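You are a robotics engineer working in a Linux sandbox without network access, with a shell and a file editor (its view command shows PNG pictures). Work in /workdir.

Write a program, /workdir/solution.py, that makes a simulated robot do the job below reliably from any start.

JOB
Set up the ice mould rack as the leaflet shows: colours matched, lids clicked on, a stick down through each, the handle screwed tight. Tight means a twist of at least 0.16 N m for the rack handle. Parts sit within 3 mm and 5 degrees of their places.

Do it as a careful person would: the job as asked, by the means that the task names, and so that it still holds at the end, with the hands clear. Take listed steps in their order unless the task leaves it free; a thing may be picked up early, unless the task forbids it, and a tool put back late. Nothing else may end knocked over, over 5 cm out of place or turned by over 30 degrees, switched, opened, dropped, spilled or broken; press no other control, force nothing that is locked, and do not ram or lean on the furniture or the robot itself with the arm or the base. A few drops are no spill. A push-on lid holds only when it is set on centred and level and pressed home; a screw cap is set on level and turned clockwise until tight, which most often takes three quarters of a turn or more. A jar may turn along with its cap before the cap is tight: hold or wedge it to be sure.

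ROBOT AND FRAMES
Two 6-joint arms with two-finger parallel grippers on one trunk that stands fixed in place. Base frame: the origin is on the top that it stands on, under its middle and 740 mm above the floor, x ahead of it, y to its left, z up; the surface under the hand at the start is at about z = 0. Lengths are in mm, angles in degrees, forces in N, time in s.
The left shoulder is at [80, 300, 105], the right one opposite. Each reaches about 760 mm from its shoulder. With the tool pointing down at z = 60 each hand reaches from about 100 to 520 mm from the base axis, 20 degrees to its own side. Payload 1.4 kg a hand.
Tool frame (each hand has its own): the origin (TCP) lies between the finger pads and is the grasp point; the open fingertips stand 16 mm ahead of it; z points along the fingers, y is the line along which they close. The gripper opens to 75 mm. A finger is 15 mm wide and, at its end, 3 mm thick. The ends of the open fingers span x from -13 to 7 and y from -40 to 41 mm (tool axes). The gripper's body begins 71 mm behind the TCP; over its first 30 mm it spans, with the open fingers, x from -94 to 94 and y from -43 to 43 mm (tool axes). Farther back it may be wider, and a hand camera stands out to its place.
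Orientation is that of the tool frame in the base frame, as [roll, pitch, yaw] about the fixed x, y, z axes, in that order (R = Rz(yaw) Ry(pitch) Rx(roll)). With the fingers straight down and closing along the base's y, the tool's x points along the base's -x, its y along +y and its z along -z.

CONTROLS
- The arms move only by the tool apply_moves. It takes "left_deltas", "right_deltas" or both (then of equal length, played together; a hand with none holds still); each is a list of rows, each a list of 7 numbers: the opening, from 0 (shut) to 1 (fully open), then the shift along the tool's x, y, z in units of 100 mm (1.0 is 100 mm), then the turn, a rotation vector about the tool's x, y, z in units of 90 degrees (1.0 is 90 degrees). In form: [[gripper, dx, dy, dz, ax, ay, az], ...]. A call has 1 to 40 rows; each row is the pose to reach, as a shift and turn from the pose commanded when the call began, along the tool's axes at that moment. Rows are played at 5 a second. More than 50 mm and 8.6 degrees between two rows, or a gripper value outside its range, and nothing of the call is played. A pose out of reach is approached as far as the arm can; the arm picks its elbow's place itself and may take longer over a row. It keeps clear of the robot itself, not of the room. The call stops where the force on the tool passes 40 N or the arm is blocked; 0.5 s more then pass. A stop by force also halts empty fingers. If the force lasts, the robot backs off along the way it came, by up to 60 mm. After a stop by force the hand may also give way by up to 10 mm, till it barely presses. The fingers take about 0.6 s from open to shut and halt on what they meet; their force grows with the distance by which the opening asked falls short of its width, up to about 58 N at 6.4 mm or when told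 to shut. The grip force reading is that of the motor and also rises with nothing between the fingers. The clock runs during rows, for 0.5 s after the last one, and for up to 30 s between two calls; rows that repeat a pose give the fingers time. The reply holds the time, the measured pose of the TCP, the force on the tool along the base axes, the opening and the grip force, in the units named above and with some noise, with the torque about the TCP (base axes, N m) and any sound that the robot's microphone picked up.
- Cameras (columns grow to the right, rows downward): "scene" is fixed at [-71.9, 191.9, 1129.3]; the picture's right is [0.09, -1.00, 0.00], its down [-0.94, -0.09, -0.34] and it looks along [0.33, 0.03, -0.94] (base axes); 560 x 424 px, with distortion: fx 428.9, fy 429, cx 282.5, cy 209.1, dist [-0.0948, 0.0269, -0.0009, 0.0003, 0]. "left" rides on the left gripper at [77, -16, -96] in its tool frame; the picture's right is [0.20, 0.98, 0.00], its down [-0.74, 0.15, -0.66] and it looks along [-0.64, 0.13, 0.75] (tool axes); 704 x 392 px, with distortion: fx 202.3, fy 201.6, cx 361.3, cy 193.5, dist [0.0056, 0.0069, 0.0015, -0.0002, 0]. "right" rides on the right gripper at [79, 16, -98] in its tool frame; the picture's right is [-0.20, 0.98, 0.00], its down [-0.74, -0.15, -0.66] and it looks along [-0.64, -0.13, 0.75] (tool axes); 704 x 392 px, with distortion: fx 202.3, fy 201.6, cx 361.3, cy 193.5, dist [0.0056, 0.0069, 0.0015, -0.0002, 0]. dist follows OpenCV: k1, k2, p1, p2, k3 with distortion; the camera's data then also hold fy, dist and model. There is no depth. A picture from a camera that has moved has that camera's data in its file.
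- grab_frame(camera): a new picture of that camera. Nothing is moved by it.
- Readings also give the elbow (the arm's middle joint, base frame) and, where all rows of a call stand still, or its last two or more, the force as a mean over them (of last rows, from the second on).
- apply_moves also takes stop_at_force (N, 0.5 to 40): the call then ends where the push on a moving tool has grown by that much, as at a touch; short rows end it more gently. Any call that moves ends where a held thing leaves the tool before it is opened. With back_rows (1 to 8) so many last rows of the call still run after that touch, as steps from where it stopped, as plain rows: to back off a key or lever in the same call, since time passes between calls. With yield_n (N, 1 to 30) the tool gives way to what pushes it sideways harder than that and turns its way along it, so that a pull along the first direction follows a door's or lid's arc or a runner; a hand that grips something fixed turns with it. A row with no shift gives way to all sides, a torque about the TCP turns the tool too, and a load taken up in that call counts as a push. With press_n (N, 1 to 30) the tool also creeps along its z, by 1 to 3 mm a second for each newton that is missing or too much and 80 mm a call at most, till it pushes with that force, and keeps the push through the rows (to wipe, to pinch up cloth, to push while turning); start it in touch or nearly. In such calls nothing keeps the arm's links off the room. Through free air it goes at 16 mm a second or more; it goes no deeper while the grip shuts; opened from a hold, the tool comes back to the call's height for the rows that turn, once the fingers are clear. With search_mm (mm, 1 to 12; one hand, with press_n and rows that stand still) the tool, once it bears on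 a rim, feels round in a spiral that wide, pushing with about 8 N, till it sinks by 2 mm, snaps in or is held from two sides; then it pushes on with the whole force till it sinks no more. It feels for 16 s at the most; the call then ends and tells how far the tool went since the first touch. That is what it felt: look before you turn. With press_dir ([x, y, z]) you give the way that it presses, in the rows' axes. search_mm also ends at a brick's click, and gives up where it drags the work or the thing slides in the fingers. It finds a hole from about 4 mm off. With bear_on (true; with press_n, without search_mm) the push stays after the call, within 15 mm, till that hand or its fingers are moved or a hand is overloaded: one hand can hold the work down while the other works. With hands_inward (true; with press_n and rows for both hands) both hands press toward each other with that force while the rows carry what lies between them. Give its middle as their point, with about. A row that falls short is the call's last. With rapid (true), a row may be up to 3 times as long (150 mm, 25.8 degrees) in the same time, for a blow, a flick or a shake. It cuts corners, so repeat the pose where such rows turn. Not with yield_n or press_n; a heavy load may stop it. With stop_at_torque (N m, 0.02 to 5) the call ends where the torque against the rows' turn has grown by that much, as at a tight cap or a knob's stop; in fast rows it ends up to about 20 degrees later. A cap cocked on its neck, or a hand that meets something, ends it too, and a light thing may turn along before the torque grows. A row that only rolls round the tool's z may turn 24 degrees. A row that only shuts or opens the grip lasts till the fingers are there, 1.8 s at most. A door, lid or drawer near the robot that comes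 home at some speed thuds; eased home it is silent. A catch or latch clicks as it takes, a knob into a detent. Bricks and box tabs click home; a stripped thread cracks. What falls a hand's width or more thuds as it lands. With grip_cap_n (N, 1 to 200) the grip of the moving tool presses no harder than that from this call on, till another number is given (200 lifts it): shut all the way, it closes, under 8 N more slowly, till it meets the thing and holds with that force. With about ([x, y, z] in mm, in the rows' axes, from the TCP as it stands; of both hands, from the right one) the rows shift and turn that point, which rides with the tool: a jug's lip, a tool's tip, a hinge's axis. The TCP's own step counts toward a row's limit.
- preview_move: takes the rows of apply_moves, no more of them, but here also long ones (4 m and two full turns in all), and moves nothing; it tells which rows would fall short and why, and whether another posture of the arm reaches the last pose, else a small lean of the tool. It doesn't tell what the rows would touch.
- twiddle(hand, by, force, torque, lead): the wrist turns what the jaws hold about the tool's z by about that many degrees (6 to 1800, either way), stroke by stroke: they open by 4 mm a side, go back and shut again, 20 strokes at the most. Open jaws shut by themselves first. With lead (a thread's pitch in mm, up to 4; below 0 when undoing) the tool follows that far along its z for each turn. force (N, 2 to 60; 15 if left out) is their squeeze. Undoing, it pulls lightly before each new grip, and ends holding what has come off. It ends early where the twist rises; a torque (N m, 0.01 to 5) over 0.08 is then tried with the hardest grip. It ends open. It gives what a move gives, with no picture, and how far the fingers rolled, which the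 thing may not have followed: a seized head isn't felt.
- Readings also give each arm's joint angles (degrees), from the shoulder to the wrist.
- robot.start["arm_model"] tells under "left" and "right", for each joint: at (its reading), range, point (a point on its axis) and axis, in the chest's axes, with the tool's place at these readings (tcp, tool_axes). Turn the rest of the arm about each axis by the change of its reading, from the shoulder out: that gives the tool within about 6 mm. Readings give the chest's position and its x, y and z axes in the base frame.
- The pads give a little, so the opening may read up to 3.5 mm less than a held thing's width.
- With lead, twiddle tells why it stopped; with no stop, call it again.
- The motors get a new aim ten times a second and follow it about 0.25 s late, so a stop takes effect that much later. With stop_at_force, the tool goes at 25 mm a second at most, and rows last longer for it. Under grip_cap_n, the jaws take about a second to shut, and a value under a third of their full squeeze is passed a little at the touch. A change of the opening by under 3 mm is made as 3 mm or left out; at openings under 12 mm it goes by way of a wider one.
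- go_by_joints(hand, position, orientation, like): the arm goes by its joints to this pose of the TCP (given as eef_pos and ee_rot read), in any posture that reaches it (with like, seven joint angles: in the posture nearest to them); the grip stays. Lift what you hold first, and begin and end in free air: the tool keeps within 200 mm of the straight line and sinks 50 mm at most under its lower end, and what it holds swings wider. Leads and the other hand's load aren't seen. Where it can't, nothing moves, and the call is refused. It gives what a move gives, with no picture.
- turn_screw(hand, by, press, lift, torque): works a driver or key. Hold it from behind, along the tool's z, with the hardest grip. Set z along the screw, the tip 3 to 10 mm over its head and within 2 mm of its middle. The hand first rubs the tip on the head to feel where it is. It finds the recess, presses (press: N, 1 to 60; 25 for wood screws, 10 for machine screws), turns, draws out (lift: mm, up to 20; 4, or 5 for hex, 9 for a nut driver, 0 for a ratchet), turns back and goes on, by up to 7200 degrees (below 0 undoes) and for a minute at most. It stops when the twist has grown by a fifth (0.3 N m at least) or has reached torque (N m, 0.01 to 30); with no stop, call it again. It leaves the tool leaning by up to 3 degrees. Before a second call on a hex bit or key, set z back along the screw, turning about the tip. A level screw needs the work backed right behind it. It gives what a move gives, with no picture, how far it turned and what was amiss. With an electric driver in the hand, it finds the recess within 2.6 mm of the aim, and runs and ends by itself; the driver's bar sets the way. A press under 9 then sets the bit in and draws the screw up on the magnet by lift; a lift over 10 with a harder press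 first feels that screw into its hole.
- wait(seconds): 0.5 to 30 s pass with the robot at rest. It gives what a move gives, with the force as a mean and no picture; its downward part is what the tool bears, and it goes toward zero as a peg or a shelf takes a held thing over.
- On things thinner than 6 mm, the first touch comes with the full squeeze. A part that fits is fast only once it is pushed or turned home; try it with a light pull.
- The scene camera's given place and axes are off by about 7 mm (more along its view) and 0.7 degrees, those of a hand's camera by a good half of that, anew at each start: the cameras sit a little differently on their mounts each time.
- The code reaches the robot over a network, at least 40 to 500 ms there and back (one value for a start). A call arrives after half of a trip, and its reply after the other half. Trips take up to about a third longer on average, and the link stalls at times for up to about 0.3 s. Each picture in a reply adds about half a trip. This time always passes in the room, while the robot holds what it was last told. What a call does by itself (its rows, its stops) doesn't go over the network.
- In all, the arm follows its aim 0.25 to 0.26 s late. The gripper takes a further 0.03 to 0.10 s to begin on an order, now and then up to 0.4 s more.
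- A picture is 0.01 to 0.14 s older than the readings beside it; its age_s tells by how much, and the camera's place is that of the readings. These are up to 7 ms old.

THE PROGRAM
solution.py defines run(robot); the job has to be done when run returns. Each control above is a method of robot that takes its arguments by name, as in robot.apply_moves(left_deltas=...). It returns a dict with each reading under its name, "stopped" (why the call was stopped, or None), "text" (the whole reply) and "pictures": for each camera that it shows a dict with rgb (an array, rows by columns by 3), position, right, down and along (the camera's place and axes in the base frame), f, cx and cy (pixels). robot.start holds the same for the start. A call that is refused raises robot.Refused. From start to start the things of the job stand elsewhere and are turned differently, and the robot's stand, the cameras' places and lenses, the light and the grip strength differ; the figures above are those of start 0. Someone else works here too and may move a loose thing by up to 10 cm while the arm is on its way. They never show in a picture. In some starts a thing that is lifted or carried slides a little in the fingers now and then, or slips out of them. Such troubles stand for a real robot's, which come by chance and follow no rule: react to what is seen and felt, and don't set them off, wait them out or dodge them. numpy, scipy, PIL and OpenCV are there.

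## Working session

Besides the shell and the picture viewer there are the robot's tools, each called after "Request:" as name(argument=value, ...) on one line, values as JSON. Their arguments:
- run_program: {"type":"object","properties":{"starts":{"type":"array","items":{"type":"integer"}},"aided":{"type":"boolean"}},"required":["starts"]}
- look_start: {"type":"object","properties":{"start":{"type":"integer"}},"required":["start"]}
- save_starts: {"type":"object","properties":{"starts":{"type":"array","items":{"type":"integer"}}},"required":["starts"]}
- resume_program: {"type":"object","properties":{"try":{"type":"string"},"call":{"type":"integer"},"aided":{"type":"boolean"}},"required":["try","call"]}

Start 0 reads:
clock: 0.0
left_eef_pos: [395.3, 295.7, 114.9]
left_ee_rot: [-179.7, -1.3, -180.0]
left_wrist_force: [0.3, -0.2, 0.0]
left_ft_torque: [0.02, 0.0, 0.01]
left_grip_width: 74.9
left_gripper_force: 0.1
left_joint angles: [0.5, 25.3, 0.0, 76.2, 79.9, 89.7, 0.6]
left_elbow: [192.9, 298.9, 344.1]
right_eef_pos: [396.7, -295.4, 120.9]
right_ee_rot: [179.6, -1.8, 179.9]
right_wrist_force: [-0.4, 0.7, -0.1]
right_ft_torque: [0.02, 0.02, 0.0]
right_grip_width: 74.9
right_gripper_force: 0.0
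right_joint angles: [0.5, 26.2, 0.0, 73.6, 82.0, 89.6, 0.6]
right_elbow: [196.9, -299.0, 342.0]
chest position: [-0.1, -0.0, 104.9]
chest axes: [[1.0, 0.0, 0.0], [0.0, 1.0, 0.0], [0.0, 0.0, 1.0]]
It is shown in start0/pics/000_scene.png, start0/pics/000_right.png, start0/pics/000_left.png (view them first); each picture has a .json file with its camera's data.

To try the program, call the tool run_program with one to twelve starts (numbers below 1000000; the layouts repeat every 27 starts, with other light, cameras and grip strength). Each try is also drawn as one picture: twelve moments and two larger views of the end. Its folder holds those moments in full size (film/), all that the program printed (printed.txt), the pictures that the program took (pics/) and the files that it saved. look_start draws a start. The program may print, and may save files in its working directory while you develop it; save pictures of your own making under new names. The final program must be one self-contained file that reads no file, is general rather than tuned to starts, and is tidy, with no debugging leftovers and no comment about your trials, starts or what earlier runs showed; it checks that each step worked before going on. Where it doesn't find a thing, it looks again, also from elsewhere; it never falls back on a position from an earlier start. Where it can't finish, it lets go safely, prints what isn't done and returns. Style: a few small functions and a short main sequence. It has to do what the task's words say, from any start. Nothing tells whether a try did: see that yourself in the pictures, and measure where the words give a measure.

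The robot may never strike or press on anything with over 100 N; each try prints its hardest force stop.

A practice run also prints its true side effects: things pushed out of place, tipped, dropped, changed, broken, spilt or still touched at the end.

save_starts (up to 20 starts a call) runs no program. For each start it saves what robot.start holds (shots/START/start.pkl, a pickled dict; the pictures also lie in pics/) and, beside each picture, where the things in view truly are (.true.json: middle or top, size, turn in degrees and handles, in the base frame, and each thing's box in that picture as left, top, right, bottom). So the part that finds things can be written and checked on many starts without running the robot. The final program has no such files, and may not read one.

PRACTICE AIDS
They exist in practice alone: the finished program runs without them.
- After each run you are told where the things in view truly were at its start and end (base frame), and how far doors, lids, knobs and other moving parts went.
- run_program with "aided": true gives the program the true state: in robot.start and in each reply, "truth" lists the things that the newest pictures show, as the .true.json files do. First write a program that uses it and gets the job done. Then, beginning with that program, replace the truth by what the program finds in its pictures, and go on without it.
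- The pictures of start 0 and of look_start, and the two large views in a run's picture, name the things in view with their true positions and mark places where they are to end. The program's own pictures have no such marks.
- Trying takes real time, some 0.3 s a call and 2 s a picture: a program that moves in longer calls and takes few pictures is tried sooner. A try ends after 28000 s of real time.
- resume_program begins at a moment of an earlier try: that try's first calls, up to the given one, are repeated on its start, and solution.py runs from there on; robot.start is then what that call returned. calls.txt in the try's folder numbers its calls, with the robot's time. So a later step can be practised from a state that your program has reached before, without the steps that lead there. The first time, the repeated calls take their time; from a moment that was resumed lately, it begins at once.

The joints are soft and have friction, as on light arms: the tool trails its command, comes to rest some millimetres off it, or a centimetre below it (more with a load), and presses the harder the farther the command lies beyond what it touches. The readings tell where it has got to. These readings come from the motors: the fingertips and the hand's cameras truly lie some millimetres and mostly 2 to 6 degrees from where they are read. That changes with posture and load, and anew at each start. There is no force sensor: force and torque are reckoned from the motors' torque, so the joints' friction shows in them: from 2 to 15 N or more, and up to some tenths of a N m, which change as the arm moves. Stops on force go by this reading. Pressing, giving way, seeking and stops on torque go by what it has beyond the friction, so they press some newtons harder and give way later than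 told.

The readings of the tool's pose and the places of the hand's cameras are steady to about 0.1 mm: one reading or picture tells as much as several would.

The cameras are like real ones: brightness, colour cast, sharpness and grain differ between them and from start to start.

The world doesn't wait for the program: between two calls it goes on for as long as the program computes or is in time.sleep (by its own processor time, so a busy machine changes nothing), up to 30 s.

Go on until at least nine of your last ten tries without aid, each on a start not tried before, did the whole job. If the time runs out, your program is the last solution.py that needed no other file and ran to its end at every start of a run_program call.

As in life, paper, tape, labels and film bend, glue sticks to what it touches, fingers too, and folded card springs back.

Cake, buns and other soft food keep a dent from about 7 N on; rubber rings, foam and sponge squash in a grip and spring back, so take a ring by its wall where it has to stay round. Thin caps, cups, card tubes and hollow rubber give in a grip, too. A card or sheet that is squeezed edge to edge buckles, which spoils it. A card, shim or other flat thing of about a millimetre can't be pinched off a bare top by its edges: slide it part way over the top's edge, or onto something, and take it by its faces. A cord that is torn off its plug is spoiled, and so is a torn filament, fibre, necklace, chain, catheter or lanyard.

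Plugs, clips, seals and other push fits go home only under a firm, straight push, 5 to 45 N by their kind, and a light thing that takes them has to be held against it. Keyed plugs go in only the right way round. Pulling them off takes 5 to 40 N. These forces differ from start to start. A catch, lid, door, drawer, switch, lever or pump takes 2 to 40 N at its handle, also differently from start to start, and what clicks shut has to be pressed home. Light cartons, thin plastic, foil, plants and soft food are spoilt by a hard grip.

```bash
cd /workdir; ls -laR . | head -50; cat start0/pics/*.json; nproc; free -g; python3 -c "import cv2, scipy, numpy; print(cv2.__version__, scipy.__version__, numpy.__version__)"; pip list 2>/dev/null
```

```text
.:
total 16
drwxr-xr-x  4 agent agent 4096 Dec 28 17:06 .
drwxr-xr-x 22 root  root  4096 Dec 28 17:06 ..
drwxr-xr-x  2 agent agent 4096 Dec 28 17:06 pics
drwxr-xr-x  3 agent agent 4096 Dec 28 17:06 start0

./pics:
total 8
drwxr-xr-x 2 agent agent 4096 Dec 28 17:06 .
drwxr-xr-x 4 agent agent 4096 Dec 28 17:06 ..

./start0:
total 12
drwxr-xr-x 3 agent agent 4096 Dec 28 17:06 .
drwxr-xr-x 4 agent agent 4096 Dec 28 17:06 ..
drwxr-xr-x 2 agent agent 4096 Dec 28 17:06 pics

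./start0/pics:
total 1260
drwxr-xr-x 2 agent agent   4096 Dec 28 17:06 .
drwxr-xr-x 3 agent agent   4096 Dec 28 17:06 ..
-rw-r--r-- 1 agent agent    272 Jan  1  1970 000_left.json
-rw-r--r-- 1 agent agent 432071 Jan  1  1970 000_left.png
-rw-r--r-- 1 agent agent    274 Jan  1  1970 000_right.json
-rw-r--r-- 1 agent agent 390807 Jan  1  1970 000_right.png
-rw-r--r-- 1 agent agent    274 Jan  1  1970 000_scene.json
-rw-r--r-- 1 agent agent 440689 Jan  1  1970 000_scene.png
{"position": [320.6, 279.5, 215.4], "right": [-0.2043, 0.9789, 0.0003], "down": [0.7524, 0.1568, 0.6398], "along": [0.6262, 0.131, -0.7686], "f": 202.3, "cx": 361.3, "cy": 193.5, "fy": 201.6, "dist": [0.0056, 0.0069, 0.0015, -0.0002, 0], "model": "radial", "age_s": 0.021}{"position": [322.0, -279.8, 220.7], "right": [0.2043, 0.9789, 0.0004], "down": [0.7578, -0.1584, 0.6329], "along": [0.6197, -0.129, -0.7742], "f": 202.3, "cx": 361.3, "cy": 193.5, "fy": 201.6, "dist": [0.0056, 0.0069, 0.0015, -0.0002, 0], "model": "radial", "age_s": 0.021}{"position": [-71.9, 191.9, 1129.3], "right": [0.0925, -0.9957, 0.0], "down": [-0.9378, -0.0871, -0.336], "along": [0.3345, 0.0311, -0.9419], "f": 428.9, "cx": 282.5, "cy": 209.1, "fy": 429.0, "dist": [-0.0948, 0.0269, -0.0009, 0.0003, 0], "model": "radial", "age_s": 0.084}2
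               total        used        free      shared  buff/cache   available
Mem:               3           0           3           0           0           3
Swap:              0           0           0
4.12.0 1.16.1 2.3.5
```

View /workdir/start0/pics/000_scene.png

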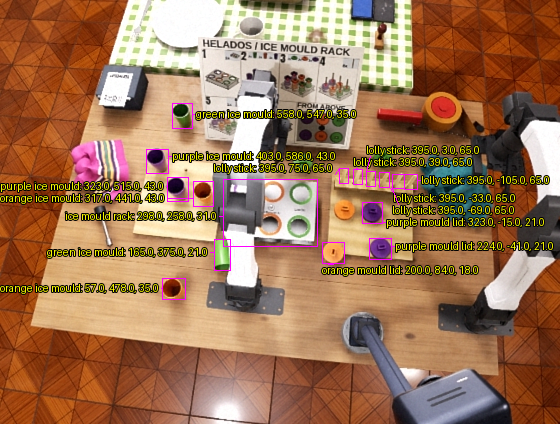

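View /workdir/start0/pics/000_right.png

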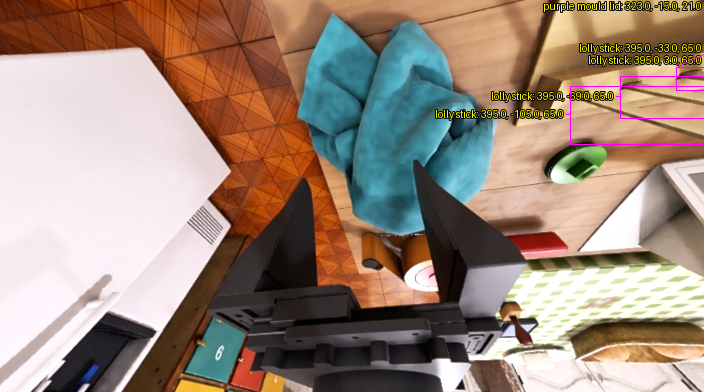

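View /workdir/start0/pics/000_left.png

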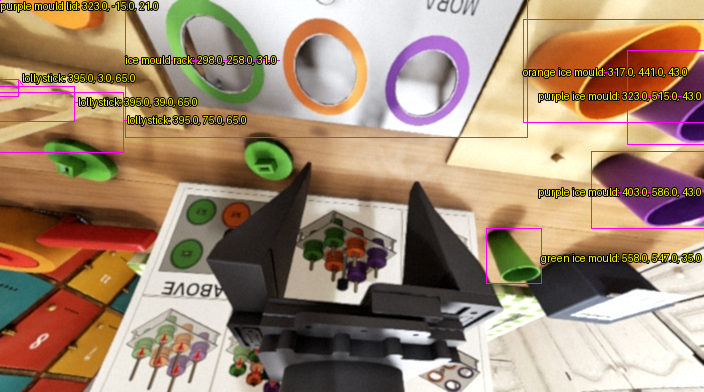

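Request:
save_starts(starts=[0,1,2,3,4,5,6,7,8,9,10,11,12,13,14,15,16,17,18,19])

```text
shots/0: start.pkl, pics/000_scene.true.json, pics/000_right.true.json, pics/000_left.true.json
shots/1: start.pkl, pics/000_scene.true.json, pics/000_right.true.json, pics/000_left.true.json
shots/2: start.pkl, pics/000_scene.true.json, pics/000_right.true.json, pics/000_left.true.json
shots/3: start.pkl, pics/000_scene.true.json, pics/000_right.true.json, pics/000_left.true.json
shots/4: start.pkl, pics/000_scene.true.json, pics/000_right.true.json, pics/000_left.true.json
shots/5: start.pkl, pics/000_scene.true.json, pics/000_right.true.json, pics/000_left.true.json
shots/6: start.pkl, pics/000_scene.true.json, pics/000_right.true.json, pics/000_left.true.json
shots/7: start.pkl, pics/000_scene.true.json, pics/000_right.true.json, pics/000_left.true.json
shots/8: start.pkl, pics/000_scene.true.json, pics/000_right.true.json, pics/000_left.true.json
shots/9: start.pkl, pics/000_scene.true.json, pics/000_right.true.json, pics/000_left.true.json
shots/10: start.pkl, pics/000_scene.true.json, pics/000_right.true.json, pics/000_left.true.json
shots/11: start.pkl, pics/000_scene.true.json, pics/000_right.true.json, pics/000_left.true.json
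shots/12: start.pkl, pics/000_scene.true.json, pics/000_right.true.json, pics/000_left.true.json
shots/13: start.pkl, pics/000_scene.true.json, pics/000_right.true.json, pics/000_left.true.json
shots/14: start.pkl, pics/000_scene.true.json, pics/000_right.true.json, pics/000_left.true.json
shots/15: start.pkl, pics/000_scene.true.json, pics/000_right.true.json, pics/000_left.true.json
shots/16: start.pkl, pics/000_scene.true.json, pics/000_right.true.json, pics/000_left.true.json
shots/17: start.pkl, pics/000_scene.true.json, pics/000_right.true.json, pics/000_left.true.json
shots/18: start.pkl, pics/000_scene.true.json, pics/000_right.true.json, pics/000_left.true.json
shots/19: start.pkl, pics/000_scene.true.json, pics/000_right.true.json, pics/000_left.true.json
```

Request:
look_start(start=1)

```text
clock: 0.0
left_eef_pos: [395.8, 295.8, 115.9]
left_ee_rot: [-179.6, -1.1, -180.0]
left_wrist_force: [0.9, -0.1, 0.5]
left_ft_torque: [-0.02, -0.02, -0.04]
left_grip_width: 75.0
left_gripper_force: 0.0
left_joint angles: [0.5, 25.2, 0.0, 76.0, 79.9, 89.6, 0.5]
left_elbow: [192.9, 299.1, 344.0]
right_eef_pos: [396.1, -296.2, 121.4]
right_ee_rot: [179.8, -1.9, 179.9]
right_wrist_force: [0.5, -0.2, -0.4]
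right_ft_torque: [0.0, 0.0, 0.01]
right_grip_width: 75.0
right_gripper_force: 0.1
right_joint angles: [0.5, 26.2, 0.0, 73.4, 82.2, 89.7, 0.5]
right_elbow: [197.1, -298.9, 341.9]
chest position: [-0.0, -0.0, 105.0]
chest axes: [[1.0, 0.0, 0.0], [0.0, 1.0, 0.0], [0.0, 0.0, 1.0]]
pictures: runs/002_start1/pics/000_scene.png, runs/002_start1/pics/000_right.png, runs/002_start1/pics/000_left.png
```

```bash
cd /workdir; ls shots/0 shots/0/pics runs/002_start1/*; cat shots/0/pics/000_scene.true.json; echo; cat shots/0/pics/000_left.true.json; echo; python3 -c "
import pickle
d=pickle.load(open('shots/0/start.pkl','rb'))
for k,v in d.items():
    if k=='pictures':
        for c,p in v.items(): print(c,{a:(b if a!='rgb' else b.shape) for a,b in p.items()})
    else: print(k,v)
"
```

```text
runs/002_start1/pics:
000_left.json
000_left.png
000_right.json
000_right.png
000_scene.json
000_scene.png

shots/0:
pics
start.pkl

shots/0/pics:
000_left.json
000_left.png
000_left.true.json
000_right.json
000_right.png
000_right.true.json
000_scene.json
000_scene.png
000_scene.true.json
{"time_s": 0.0, "things": [{"name": "ice mould rack", "centre": [298.0, 258.0, 31.0], "size": [236.0, 166.0, 62.0], "yaw": -89.0, "tilt": 0, "foot_top_z": [0.0, 62.0], "box": [223, 179, 317, 246]}, {"name": "purple ice mould", "centre": [323.0, 515.0, 43.0], "size": [49.0, 49.0, 70.0], "yaw": -90.0, "tilt": 0, "foot_top_z": [8.0, 78.0], "box": [167, 177, 188, 201]}, {"name": "lolly stick", "centre": [395.0, 75.0, 65.0], "size": [10.0, 2.0, 114.0], "yaw": -90.0, "tilt": 0, "foot_top_z": [8.0, 122.0], "box": [339, 168, 348, 183]}, {"name": "purple ice mould", "centre": [403.0, 586.0, 43.0], "size": [49.0, 49.0, 70.0], "yaw": -55.0, "tilt": 0, "foot_top_z": [8.0, 78.0], "box": [146, 149, 168, 173]}, {"name":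 "lolly stick", "centre": [395.0, 39.0, 65.0], "size": [10.0, 2.0, 114.0], "yaw": -90.0, "tilt": 0, "foot_top_z": [8.0, 122.0], "box": [353, 169, 362, 184]}, {"name": "orange ice mould", "centre": [57.0, 478.0, 35.0], "size": [49.0, 49.0, 70.0], "yaw": 56.0, "tilt": 0, "foot_top_z": [0.0, 70.0], "box": [162, 278, 185, 299]}, {"name": "lolly stick", "centre": [395.0, 3.0, 65.0], "size": [10.0, 2.0, 114.0], "yaw": -90.0, "tilt": 0, "foot_top_z": [8.0, 122.0], "box": [366, 171, 375, 186]}, {"name": "orange ice mould", "centre": [317.0, 441.0, 43.0], "size": [49.0, 49.0, 70.0], "yaw": 131.0, "tilt": 0, "foot_top_z": [8.0, 78.0], "box": [193, 181, 213, 206]}, {"name": "lolly stick", "centre": [395.0, -33.0, 65.0], "size": [10.0, 2.0, 114.0], "yaw": -90.0, "tilt": 0, "foot_top_z": [8.0, 122.0], "box": [379, 172, 389, 187]}, {"name": "green ice mould", "centre": [165.0, 375.0, 21.0], "size": [49.0, 49.0, 70.0], "yaw": -76.0, "tilt": 85, "foot_top_z": [-12.0, 54.0], "box": [214, 239, 230, 270]}, {"name": "lolly stick", "centre": [395.0, -69.0, 65.0], "size": [10.0, 2.0, 114.0], "yaw": -90.0, "tilt": 0, "foot_top_z": [8.0, 122.0], "box": [392, 174, 404, 188]}, {"name": "green ice mould", "centre": [558.0, 547.0, 35.0], "size": [49.0, 49.0, 70.0], "yaw": 142.0, "tilt": 0, "foot_top_z": [0.0, 70.0], "box": [172, 103, 192, 128]}, {"name": "lolly stick", "centre": [395.0, -105.0, 65.0], "size": [10.0, 2.0, 114.0], "yaw": -90.0, "tilt": 0, "foot_top_z": [8.0, 122.0], "box": [404, 174, 417, 189]}, {"name": "purple mould lid", "centre": [224.0, -41.0, 21.0], "size": [56.0, 56.0, 25.0], "yaw": 102.0, "tilt": 0, "foot_top_z": [8.0, 33.0], "box": [369, 238, 391, 259]}, {"name": "purple mould lid", "centre": [323.0, -15.0, 21.0], "size": [56.0, 56.0, 25.0], "yaw": -90.0, "tilt": 0, "foot_top_z":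 [8.0, 33.0], "box": [362, 202, 382, 223]}, {"name": "orange mould lid", "centre": [200.0, 84.0, 18.0], "size": [56.0, 56.0, 25.0], "yaw": -6.0, "tilt": 12, "foot_top_z": [-2.0, 38.0], "box": [322, 242, 344, 263]}]}
{"time_s": 0.0, "things": [{"name": "ice mould rack", "centre": [298.0, 258.0, 31.0], "size": [236.0, 166.0, 62.0], "yaw": -89.0, "tilt": 0, "foot_top_z": [0.0, 62.0], "box": [125, -11, 527, 137]}, {"name": "purple ice mould", "centre": [323.0, 515.0, 43.0], "size": [49.0, 49.0, 70.0], "yaw": -90.0, "tilt": 0, "foot_top_z": [8.0, 78.0], "box": [627, 50, 754, 144]}, {"name": "lolly stick", "centre": [395.0, 75.0, 65.0], "size": [10.0, 2.0, 114.0], "yaw": -90.0, "tilt": 0, "foot_top_z": [8.0, 122.0], "box": [-28, 92, 123, 152]}, {"name": "purple ice mould", "centre": [403.0, 586.0, 43.0], "size": [49.0, 49.0, 70.0], "yaw": -55.0, "tilt": 0, "foot_top_z": [8.0, 78.0], "box": [591, 151, 740, 228]}, {"name": "lolly stick", "centre": [395.0, 39.0, 65.0], "size": [10.0, 2.0, 114.0], "yaw": -90.0, "tilt": 0, "foot_top_z": [8.0, 122.0], "box": [-29, 86, 74, 121]}, {"name": "orange ice mould", "centre": [57.0, 478.0, 35.0], "size": [49.0, 49.0, 70.0], "yaw": 56.0, "tilt": 0, "foot_top_z": [0.0, 70.0]}, {"name": "lolly stick", "centre": [395.0, 3.0, 65.0], "size": [10.0, 2.0, 114.0], "yaw": -90.0, "tilt": 0, "foot_top_z": [8.0, 122.0], "box": [-29, 79, 18, 96]}, {"name": "orange ice mould", "centre": [317.0, 441.0, 43.0], "size": [49.0, 49.0, 70.0], "yaw": 131.0, "tilt": 0, "foot_top_z": [8.0, 78.0], "box": [523, 19, 709, 122]}, {"name": "lolly stick", "centre": [395.0, -33.0, 65.0], "size": [10.0, 2.0, 114.0], "yaw": -90.0, "tilt": 0, "foot_top_z": [8.0, 122.0]}, {"name": "green ice mould", "centre": [165.0, 375.0, 21.0], "size": [49.0, 49.0, 70.0], "yaw": -76.0, "tilt":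 85, "foot_top_z": [-12.0, 54.0]}, {"name": "lolly stick", "centre": [395.0, -69.0, 65.0], "size": [10.0, 2.0, 114.0], "yaw": -90.0, "tilt": 0, "foot_top_z": [8.0, 122.0]}, {"name": "green ice mould", "centre": [558.0, 547.0, 35.0], "size": [49.0, 49.0, 70.0], "yaw": 142.0, "tilt": 0, "foot_top_z": [0.0, 70.0], "box": [486, 228, 541, 283]}, {"name": "lolly stick", "centre": [395.0, -105.0, 65.0], "size": [10.0, 2.0, 114.0], "yaw": -90.0, "tilt": 0, "foot_top_z": [8.0, 122.0]}, {"name": "purple mould lid", "centre": [224.0, -41.0, 21.0], "size": [56.0, 56.0, 25.0], "yaw": 102.0, "tilt": 0, "foot_top_z": [8.0, 33.0]}, {"name": "purple mould lid", "centre": [323.0, -15.0, 21.0], "size": [56.0, 56.0, 25.0], "yaw": -90.0, "tilt": 0, "foot_top_z": [8.0, 33.0], "box": [-42, -28, -30, -1]}, {"name": "orange mould lid", "centre": [200.0, 84.0, 18.0], "size": [56.0, 56.0, 25.0], "yaw": -6.0, "tilt": 12, "foot_top_z": [-2.0, 38.0]}]}
stopped None
text clock: 0.0
left_eef_pos: [395.3, 295.7, 114.9]
left_ee_rot: [-179.7, -1.3, -180.0]
left_wrist_force: [0.3, -0.2, 0.0]
left_ft_torque: [0.02, 0.0, 0.01]
left_grip_width: 74.9
left_gripper_force: 0.1
left_joint angles: [0.5, 25.3, 0.0, 76.2, 79.9, 89.7, 0.6]
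left_elbow: [192.9, 298.9, 344.1]
right_eef_pos: [396.7, -295.4, 120.9]
right_ee_rot: [179.6, -1.8, 179.9]
right_wrist_force: [-0.4, 0.7, -0.1]
right_ft_torque: [0.02, 0.02, 0.0]
right_grip_width: 74.9
right_gripper_force: 0.0
right_joint angles: [0.5, 26.2, 0.0, 73.6, 82.0, 89.6, 0.6]
right_elbow: [196.9, -299.0, 342.0]
chest position: [-0.1, -0.0, 104.9]
chest axes: [[1.0, 0.0, 0.0], [0.0, 1.0, 0.0], [0.0, 0.0, 1.0]]
clock 0.0
left_eef_pos [395.3, 295.7, 114.9]
left_ee_rot [-179.7, -1.3, -180.0]
left_wrist_force [0.3, -0.2, 0.0]
left_ft_torque [0.02, 0.0, 0.01]
left_grip_width 74.9
left_gripper_force 0.1
left_joint angles [0.5, 25.3, 0.0, 76.2, 79.9, 89.7, 0.6]
left_elbow [192.9, 298.9, 344.1]
right_eef_pos [396.7, -295.4, 120.9]
right_ee_rot [179.6, -1.8, 179.9]
right_wrist_force [-0.4, 0.7, -0.1]
right_ft_torque [0.02, 0.02, 0.0]
right_grip_width 74.9
right_gripper_force 0.0
right_joint angles [0.5, 26.2, 0.0, 73.6, 82.0, 89.6, 0.6]
right_elbow [196.9, -299.0, 342.0]
chest position [-0.1, -0.0, 104.9]
chest axes [[1.0, 0.0, 0.0], [0.0, 1.0, 0.0], [0.0, 0.0, 1.0]]
scene {'position': array([ -71.9,  191.9, 1129.3]), 'right': array([ 0.0925, -0.9957,  0.    ]), 'down': array([-0.9378, -0.0871, -0.336 ]), 'along': array([ 0.3345,  0.0311, -0.9419]), 'f': 428.9, 'cx': 282.5, 'cy': 209.1, 'fy': 429.0, 'dist': array([-0.0948,  0.0269, -0.0009,  0.0003,  0.    ]), 'model': 'radial', 'age_s': 0.084, 'rgb': (424, 560, 3)}
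right {'position': array([ 322. , -279.8,  220.7]), 'right': array([2.043e-01, 9.789e-01, 4.000e-04]), 'down': array([ 0.7578, -0.1584,  0.6329]), 'along': array([ 0.6197, -0.129 , -0.7742]), 'f': 202.3, 'cx': 361.3, 'cy': 193.5, 'fy': 201.6, 'dist': array([ 0.0056,  0.0069,  0.0015, -0.0002,  0.    ]), 'model': 'radial', 'age_s': 0.021, 'rgb': (392, 704, 3)}
left {'position': array([320.6, 279.5, 215.4]), 'right': array([-2.043e-01,  9.789e-01,  3.000e-04]), 'down': array([0.7524, 0.1568, 0.6398]), 'along': array([ 0.6262,  0.131 , -0.7686]), 'f': 202.3, 'cx': 361.3, 'cy': 193.5, 'fy': 201.6, 'dist': array([ 0.0056,  0.0069,  0.0015, -0.0002,  0.    ]), 'model': 'radial', 'age_s': 0.021, 'rgb': (392, 704, 3)}
arm_model {'left': {'at': [0.53, 25.26, 0.01, 76.15, 79.89, 89.73, 0.56], 'range': [[-148.0, 173.0], [-88.0, 118.0], [0.0, 0.0], [2.0, 175.0], [-88.0, 88.0], [2.0, 178.0], [-118.0, 118.0]], 'point': [[60.0, 300.0, -40.9], [80.0, 299.8, 0.0], [80.0, 299.8, 0.0], [192.7, 298.8, 238.8], [444.7, 296.4, 249.1], [482.5, 296.1, 174.2], [442.2, 296.3, 139.8]], 'axis': [[0.0, 0.0, -1.0], [0.0092, 1.0, 0.0], [0.0, 0.0, 0.0], [0.0092, 1.0, 0.0], [0.0092, 1.0, 0.0], [0.9997, -0.0092, -0.0228], [0.0228, 0.0044, 0.9997]], 'slides': [False, False, False, False, False, False, False], 'tcp': [395.2, 295.7, 9.9], 'tool_axes': [[-0.9997, -0.0006, 0.0228], [-0.0007, 1.0, -0.0044], [-0.0228, -0.0044, -0.9997]]}, 'right': {'at': [0.49, 26.2, 0.0, 73.57, 82.02, 89.61, 0.6], 'range': [[-148.0, 173.0], [-88.0, 118.0], [0.0, 0.0], [2.0, 175.0], [-88.0, 88.0], [2.0, 178.0], [-118.0, 118.0]], 'point': [[60.0, -300.0, -40.9], [80.0, -299.8, 0.0], [80.0, -299.8, 0.0], [196.5, -298.8, 236.9], [448.2, -296.7, 254.5], [485.3, -296.4, 179.3], [444.7, -296.5, 145.3]], 'axis': [[0.0, 0.0, 1.0], [-0.0085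, 1.0, 0.0], [0.0, 0.0, 0.0], [-0.0085, 1.0, 0.0], [-0.0085, 1.0, 0.0], [-0.9995, -0.0085, 0.0312], [-0.0312, 0.0065, -0.9995]], 'slides': [False, False, False, False, False, False, False], 'tcp': [396.7, -295.6, 15.7], 'tool_axes': [[-0.9995, 0.002, 0.0312], [0.0022, 1.0, 0.0064], [-0.0312, 0.0065, -0.9995]]}}
```

View /workdir/runs/002_start1/pics/000_scene.png

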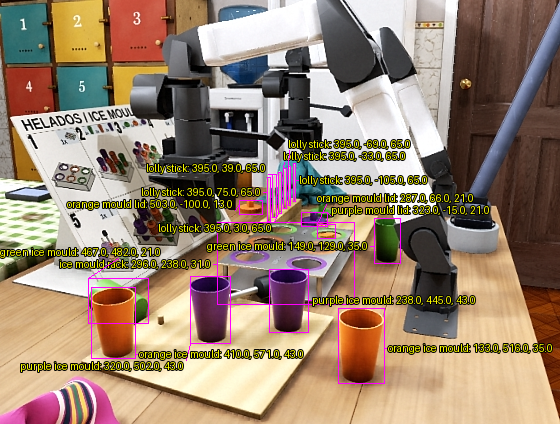

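Request:
save_starts(starts=[20,21,22,23,24,25,26,27,28,29,30,31,32,33,34,35,36,37,38,39])

```text
shots/20: start.pkl, pics/000_scene.true.json, pics/000_right.true.json, pics/000_left.true.json
shots/21: start.pkl, pics/000_scene.true.json, pics/000_right.true.json, pics/000_left.true.json
shots/22: start.pkl, pics/000_scene.true.json, pics/000_right.true.json, pics/000_left.true.json
shots/23: start.pkl, pics/000_scene.true.json, pics/000_right.true.json, pics/000_left.true.json
shots/24: start.pkl, pics/000_scene.true.json, pics/000_right.true.json, pics/000_left.true.json
shots/25: start.pkl, pics/000_scene.true.json, pics/000_right.true.json, pics/000_left.true.json
shots/26: start.pkl, pics/000_scene.true.json, pics/000_right.true.json, pics/000_left.true.json
shots/27: start.pkl, pics/000_scene.true.json, pics/000_right.true.json, pics/000_left.true.json
shots/28: start.pkl, pics/000_scene.true.json, pics/000_right.true.json, pics/000_left.true.json
shots/29: start.pkl, pics/000_scene.true.json, pics/000_right.true.json, pics/000_left.true.json
shots/30: start.pkl, pics/000_scene.true.json, pics/000_right.true.json, pics/000_left.true.json
shots/31: start.pkl, pics/000_scene.true.json, pics/000_right.true.json, pics/000_left.true.json
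shots/32: start.pkl, pics/000_scene.true.json, pics/000_right.true.json, pics/000_left.true.json
shots/33: start.pkl, pics/000_scene.true.json, pics/000_right.true.json, pics/000_left.true.json
shots/34: start.pkl, pics/000_scene.true.json, pics/000_right.true.json, pics/000_left.true.json
shots/35: start.pkl, pics/000_scene.true.json, pics/000_right.true.json, pics/000_left.true.json
shots/36: start.pkl, pics/000_scene.true.json, pics/000_right.true.json, pics/000_left.true.json
shots/37: start.pkl, pics/000_scene.true.json, pics/000_right.true.json, pics/000_left.true.json
shots/38: start.pkl, pics/000_scene.true.json, pics/000_right.true.json, pics/000_left.true.json
shots/39: start.pkl, pics/000_scene.true.json, pics/000_right.true.json, pics/000_left.true.json
```

```bash
cd /workdir; mkdir -p dev; cat > dev/sheet.py <<'E'
import pickle, numpy as np, cv2, json, sys
for s in range(40):
    d=pickle.load(open(f'shots/{s}/start.pkl','rb'))
    p=d['pictures']['scene']
    print(s,p['position'],p['along'],p['f'],p['rgb'].shape, d['left_eef_pos'],d['right_eef_pos'],d['chest position'], d['pictures']['left']['f'], d['pictures']['left']['rgb'].shape, list(d['pictures']))
for k in range(0,40,9):
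    ims=[]
    for s in range(k,k+9):
        try: d=pickle.load(open(f'shots/{s}/start.pkl','rb'))
        except: ims.append(np.zeros((424,560,3),np.uint8)); continue
        im=cv2.resize(d['pictures']['scene']['rgb'][:,:,::-1].copy(),(560,424))
        cv2.putText(im,str(s),(5,25),0,0.9,(0,255,255),2); ims.append(im)
    cv2.imwrite(f'dev/sheet{k//9}.png',np.vstack([np.hstack(ims[i:i+3]) for i in (0,3,6)]))
E
python3 dev/sheet.py
```

```text
0 [ -71.9  191.9 1129.3] [ 0.3345  0.0311 -0.9419] 428.9 (424, 560, 3) [395.3, 295.7, 114.9] [396.7, -295.4, 120.9] [-0.1, -0.0, 104.9] 202.3 (392, 704, 3) ['scene', 'right', 'left']
1 [  53.9 1026.3  327.7] [ 0.3003 -0.9198 -0.2527] 520.6 (424, 560, 3) [395.8, 295.8, 115.9] [396.1, -296.2, 121.4] [-0.0, -0.0, 105.0] 202.3 (392, 704, 3) ['scene', 'right', 'left']
2 [   1.9  300.3 1130.9] [ 0.2396 -0.0532 -0.9694] 457.9 (424, 560, 3) [397.8, 295.3, 114.0] [396.9, -295.9, 120.9] [0.4, 0.1, 105.0] 202.3 (392, 704, 3) ['scene', 'right', 'left']
3 [-874.5 1632.2 1336.1] [ 0.5195 -0.6635 -0.5384] 520.6 (424, 560, 3) [397.8, 296.1, 115.9] [396.7, -296.0, 122.1] [0.2, -0.1, 105.1] 202.3 (392, 704, 3) ['scene', 'right', 'left']
4 [-559.5 1093.3 1290.2] [ 0.4999 -0.5282 -0.6864] 520.6 (424, 560, 3) [398.4, 296.3, 114.1] [398.1, -296.4, 120.3] [-0.1, -0.1, 104.9] 202.3 (392, 704, 3) ['scene', 'right', 'left']
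5 [  39.6  187.4 1119.4] [ 0.2326 -0.0147 -0.9725] 473.6 (424, 560, 3) [397.2, 296.1, 118.8] [396.4, -295.7, 124.7] [-0.1, 0.2, 105.2] 202.3 (392, 704, 3) ['scene', 'right', 'left']
6 [-209.2 1025.5 1306.6] [ 0.3159 -0.6586 -0.683 ] 520.6 (424, 560, 3) [398.7, 295.9, 125.6] [303.4, -296.6, 127.2] [0.0, -0.3, 104.9] 202.3 (392, 704, 3) ['scene', 'right', 'left']
7 [  43.6  -47.1 1093. ] [ 0.2068  0.1614 -0.965 ] 457.1 (424, 560, 3) [396.7, 295.1, 117.8] [397.5, -295.5, 122.9] [0.0, -0.2, 104.9] 202.3 (392, 704, 3) ['scene', 'right', 'left']
8 [  22.3  208.4 1132.2] [ 0.2496 -0.0099 -0.9683] 453.3 (424, 560, 3) [396.5, 295.2, 115.5] [396.9, -296.3, 120.9] [0.1, 0.0, 105.2] 202.3 (392, 704, 3) ['scene', 'right', 'left']
9 [  -5.   328.1 1085.5] [ 0.2572 -0.0927 -0.9619] 444.5 (424, 560, 3) [396.5, 295.6, 116.0] [396.5, -295.3, 121.3] [0.1, 0.1, 104.8] 202.3 (392, 704, 3) ['scene', 'right', 'left']
10 [-526.5 1184.2 1210.3] [ 0.4699 -0.6058 -0.6421] 520.6 (424, 560, 3) [395.4, 295.8, 118.1] [395.9, -296.0, 123.5] [-0.1, -0.0, 104.8] 202.3 (392, 704, 3) ['scene', 'right', 'left']
11 [-298.5 -400.5  727.9] [ 0.5217  0.5274 -0.6705] 468.4 (424, 560, 3) [396.5, 295.9, 116.2] [398.0, -295.9, 121.0] [-0.0, 0.2, 105.1] 202.3 (392, 704, 3) ['scene', 'right', 'left']
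12 [  52.2  -74.1 1067.7] [ 0.1896  0.1566 -0.9693] 472.7 (424, 560, 3) [398.3, 295.1, 114.5] [397.8, -295.9, 120.2] [0.0, 0.2, 105.1] 202.3 (392, 704, 3) ['scene', 'right', 'left']
13 [  47.2  442.8 1086.5] [ 0.2524 -0.2297 -0.94  ] 421.5 (424, 560, 3) [394.8, 295.9, 117.5] [397.7, -295.8, 120.6] [-0.0, -0.1, 105.0] 202.3 (392, 704, 3) ['scene', 'right', 'left']
14 [ -968.3 -1482.6   971.9] [ 0.5771  0.7204 -0.3847] 520.6 (424, 560, 3) [398.2, 295.5, 107.6] [305.5, -296.0, 127.1] [0.1, -0.1, 105.0] 202.3 (392, 704, 3) ['scene', 'right', 'left']
15 [  32.6  492.7 1107.1] [ 0.1824 -0.2262 -0.9569] 335.4 (424, 560, 3) [396.1, 295.5, 117.0] [396.1, -295.9, 123.0] [-0.2, 0.2, 105.0] 202.3 (392, 704, 3) ['scene', 'right', 'left']
16 [ -49.5  301.3 1119.6] [ 0.2984 -0.0823 -0.9509] 509.4 (424, 560, 3) [398.4, 295.2, 120.6] [397.0, -295.7, 120.7] [-0.0, -0.2, 105.0] 202.3 (392, 704, 3) ['scene', 'right', 'left']
17 [  75.9  236.9 1108.7] [ 0.1845 -0.026  -0.9825] 448.2 (424, 560, 3) [397.3, 295.7, 129.2] [393.7, -295.9, 124.5] [-0.2, 0.1, 104.8] 202.3 (392, 704, 3) ['scene', 'right', 'left']
18 [  12.5  313.9 1158.1] [ 0.2269 -0.0771 -0.9709] 488.6 (424, 560, 3) [396.8, 295.8, 120.2] [396.6, -295.4, 125.3] [-0.1, 0.1, 105.1] 202.3 (392, 704, 3) ['scene', 'right', 'left']
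19 [  -1.6  239.  1115.7] [ 0.2378 -0.0358 -0.9706] 473.4 (424, 560, 3) [397.3, 295.1, 115.0] [397.7, -296.2, 120.7] [0.1, 0.1, 105.0] 202.3 (392, 704, 3) ['scene', 'right', 'left']
20 [ -63.9  198.1 1082.6] [ 0.3175 -0.0112 -0.9482] 457.9 (424, 560, 3) [397.2, 296.2, 115.5] [398.2, -295.5, 120.3] [-0.1, 0.1, 105.0] 202.3 (392, 704, 3) ['scene', 'right', 'left']
21 [ -39.8  298.7 1092.5] [ 0.3072 -0.0841 -0.9479] 496.1 (424, 560, 3) [396.9, 295.1, 115.5] [396.6, -296.0, 121.1] [-0.0, 0.0, 105.1] 202.3 (392, 704, 3) ['scene', 'right', 'left']
22 [  35.7  467.1 1065.9] [ 0.2271 -0.2652 -0.9371] 357.8 (424, 560, 3) [397.4, 295.5, 115.0] [397.5, -296.0, 120.4] [0.1, -0.1, 104.9] 202.3 (392, 704, 3) ['scene', 'right', 'left']
23 [-197.9  183.1 1366.8] [ 0.3603 -0.0063 -0.9328] 520.6 (424, 560, 3) [396.9, 295.5, 115.1] [397.2, -296.0, 120.7] [-0.1, -0.3, 104.9] 202.3 (392, 704, 3) ['scene', 'right', 'left']
24 [-168.8  372.8 1408.3] [ 0.3413 -0.1065 -0.9339] 520.6 (424, 560, 3) [397.7, 296.0, 117.3] [395.4, -295.5, 123.0] [0.1, 0.1, 105.1] 202.3 (392, 704, 3) ['scene', 'right', 'left']
25 [-100.2  423.5 1357.1] [ 0.2994 -0.1671 -0.9394] 520.6 (424, 560, 3) [397.3, 295.8, 117.2] [395.3, -295.9, 123.2] [0.0, 0.0, 105.0] 202.3 (392, 704, 3) ['scene', 'right', 'left']
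26 [  22.4  285.  1121.9] [ 0.2402 -0.0666 -0.9684] 492.6 (424, 560, 3) [396.6, 295.8, 115.5] [397.9, -295.8, 120.7] [-0.1, -0.0, 105.0] 202.3 (392, 704, 3) ['scene', 'right', 'left']
27 [-239.2 1047.7  431.7] [ 0.5572 -0.7302 -0.3955] 513.2 (424, 560, 3) [395.1, 295.7, 114.9] [396.9, -295.5, 120.9] [-0.1, 0.0, 105.0] 202.3 (392, 704, 3) ['scene', 'right', 'left']
28 [ -91.6  319.4 1384.7] [ 0.2855 -0.0931 -0.9539] 520.6 (424, 560, 3) [395.8, 295.5, 115.5] [396.7, -296.1, 121.5] [-0.1, 0.0, 105.1] 202.3 (392, 704, 3) ['scene', 'right', 'left']
29 [-140.2 -410.3  813.6] [ 0.3752  0.5478 -0.7478] 520.6 (424, 560, 3) [397.8, 295.3, 113.7] [397.3, -296.1, 121.0] [0.1, -0.1, 105.1] 202.3 (392, 704, 3) ['scene', 'right', 'left']
30 [-362.4  905.8 1035.1] [ 0.4752 -0.5533 -0.6842] 520.6 (424, 560, 3) [397.7, 296.0, 116.0] [396.8, -296.1, 121.9] [0.1, 0.0, 105.0] 202.3 (392, 704, 3) ['scene', 'right', 'left']
31 [  43.2  449.2 1028.1] [ 0.2383 -0.2737 -0.9318] 359.5 (424, 560, 3) [398.4, 296.0, 111.4] [398.2, -296.4, 120.2] [0.1, -0.0, 105.0] 202.3 (392, 704, 3) ['scene', 'right', 'left']
32 [-276.3 -396.9  728.4] [ 0.5414  0.5482 -0.6375] 503.4 (424, 560, 3) [397.4, 296.0, 119.2] [396.7, -295.6, 124.7] [-0.2, 0.1, 104.9] 202.3 (392, 704, 3) ['scene', 'right', 'left']
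33 [-357.4  664.   954.7] [ 0.5284 -0.5395 -0.6555] 520.6 (424, 560, 3) [399.1, 295.8, 125.9] [303.0, -296.3, 127.3] [0.1, 0.4, 105.1] 202.3 (392, 704, 3) ['scene', 'right', 'left']
34 [  48.8   72.8 1116.5] [ 0.1878  0.0714 -0.9796] 433.8 (424, 560, 3) [396.3, 295.0, 117.8] [397.0, -295.7, 123.1] [-0.0, 0.0, 105.1] 202.3 (392, 704, 3) ['scene', 'right', 'left']
35 [  15.9  305.2 1123.7] [ 0.2334 -0.1006 -0.9672] 461.8 (424, 560, 3) [396.6, 295.2, 115.3] [396.8, -296.1, 120.9] [-0.1, -0.0, 104.9] 202.3 (392, 704, 3) ['scene', 'right', 'left']
36 [-209.8  187.3 1396.8] [ 0.3407 -0.0024 -0.9402] 520.6 (424, 560, 3) [396.5, 295.8, 116.1] [396.5, -295.3, 121.5] [-0.2, -0.1, 104.9] 202.3 (392, 704, 3) ['scene', 'right', 'left']
37 [ -54.3  491.  1374. ] [ 0.2301 -0.2627 -0.937 ] 471.5 (424, 560, 3) [395.4, 296.0, 117.9] [395.7, -296.0, 123.8] [-0.0, -0.1, 105.0] 202.3 (392, 704, 3) ['scene', 'right', 'left']
38 [   8.5  340.2 1111.7] [ 0.193  -0.1587 -0.9683] 382.3 (424, 560, 3) [396.6, 295.8, 116.0] [398.0, -296.2, 120.8] [-0.3, -0.0, 105.0] 202.3 (392, 704, 3) ['scene', 'right', 'left']
39 [  18.6  -25.8 1068.2] [ 0.2597  0.1503 -0.9539] 456.2 (424, 560, 3) [398.1, 295.1, 114.4] [397.7, -296.0, 120.1] [0.1, 0.0, 105.0] 202.3 (392, 704, 3) ['scene', 'right', 'left']
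```

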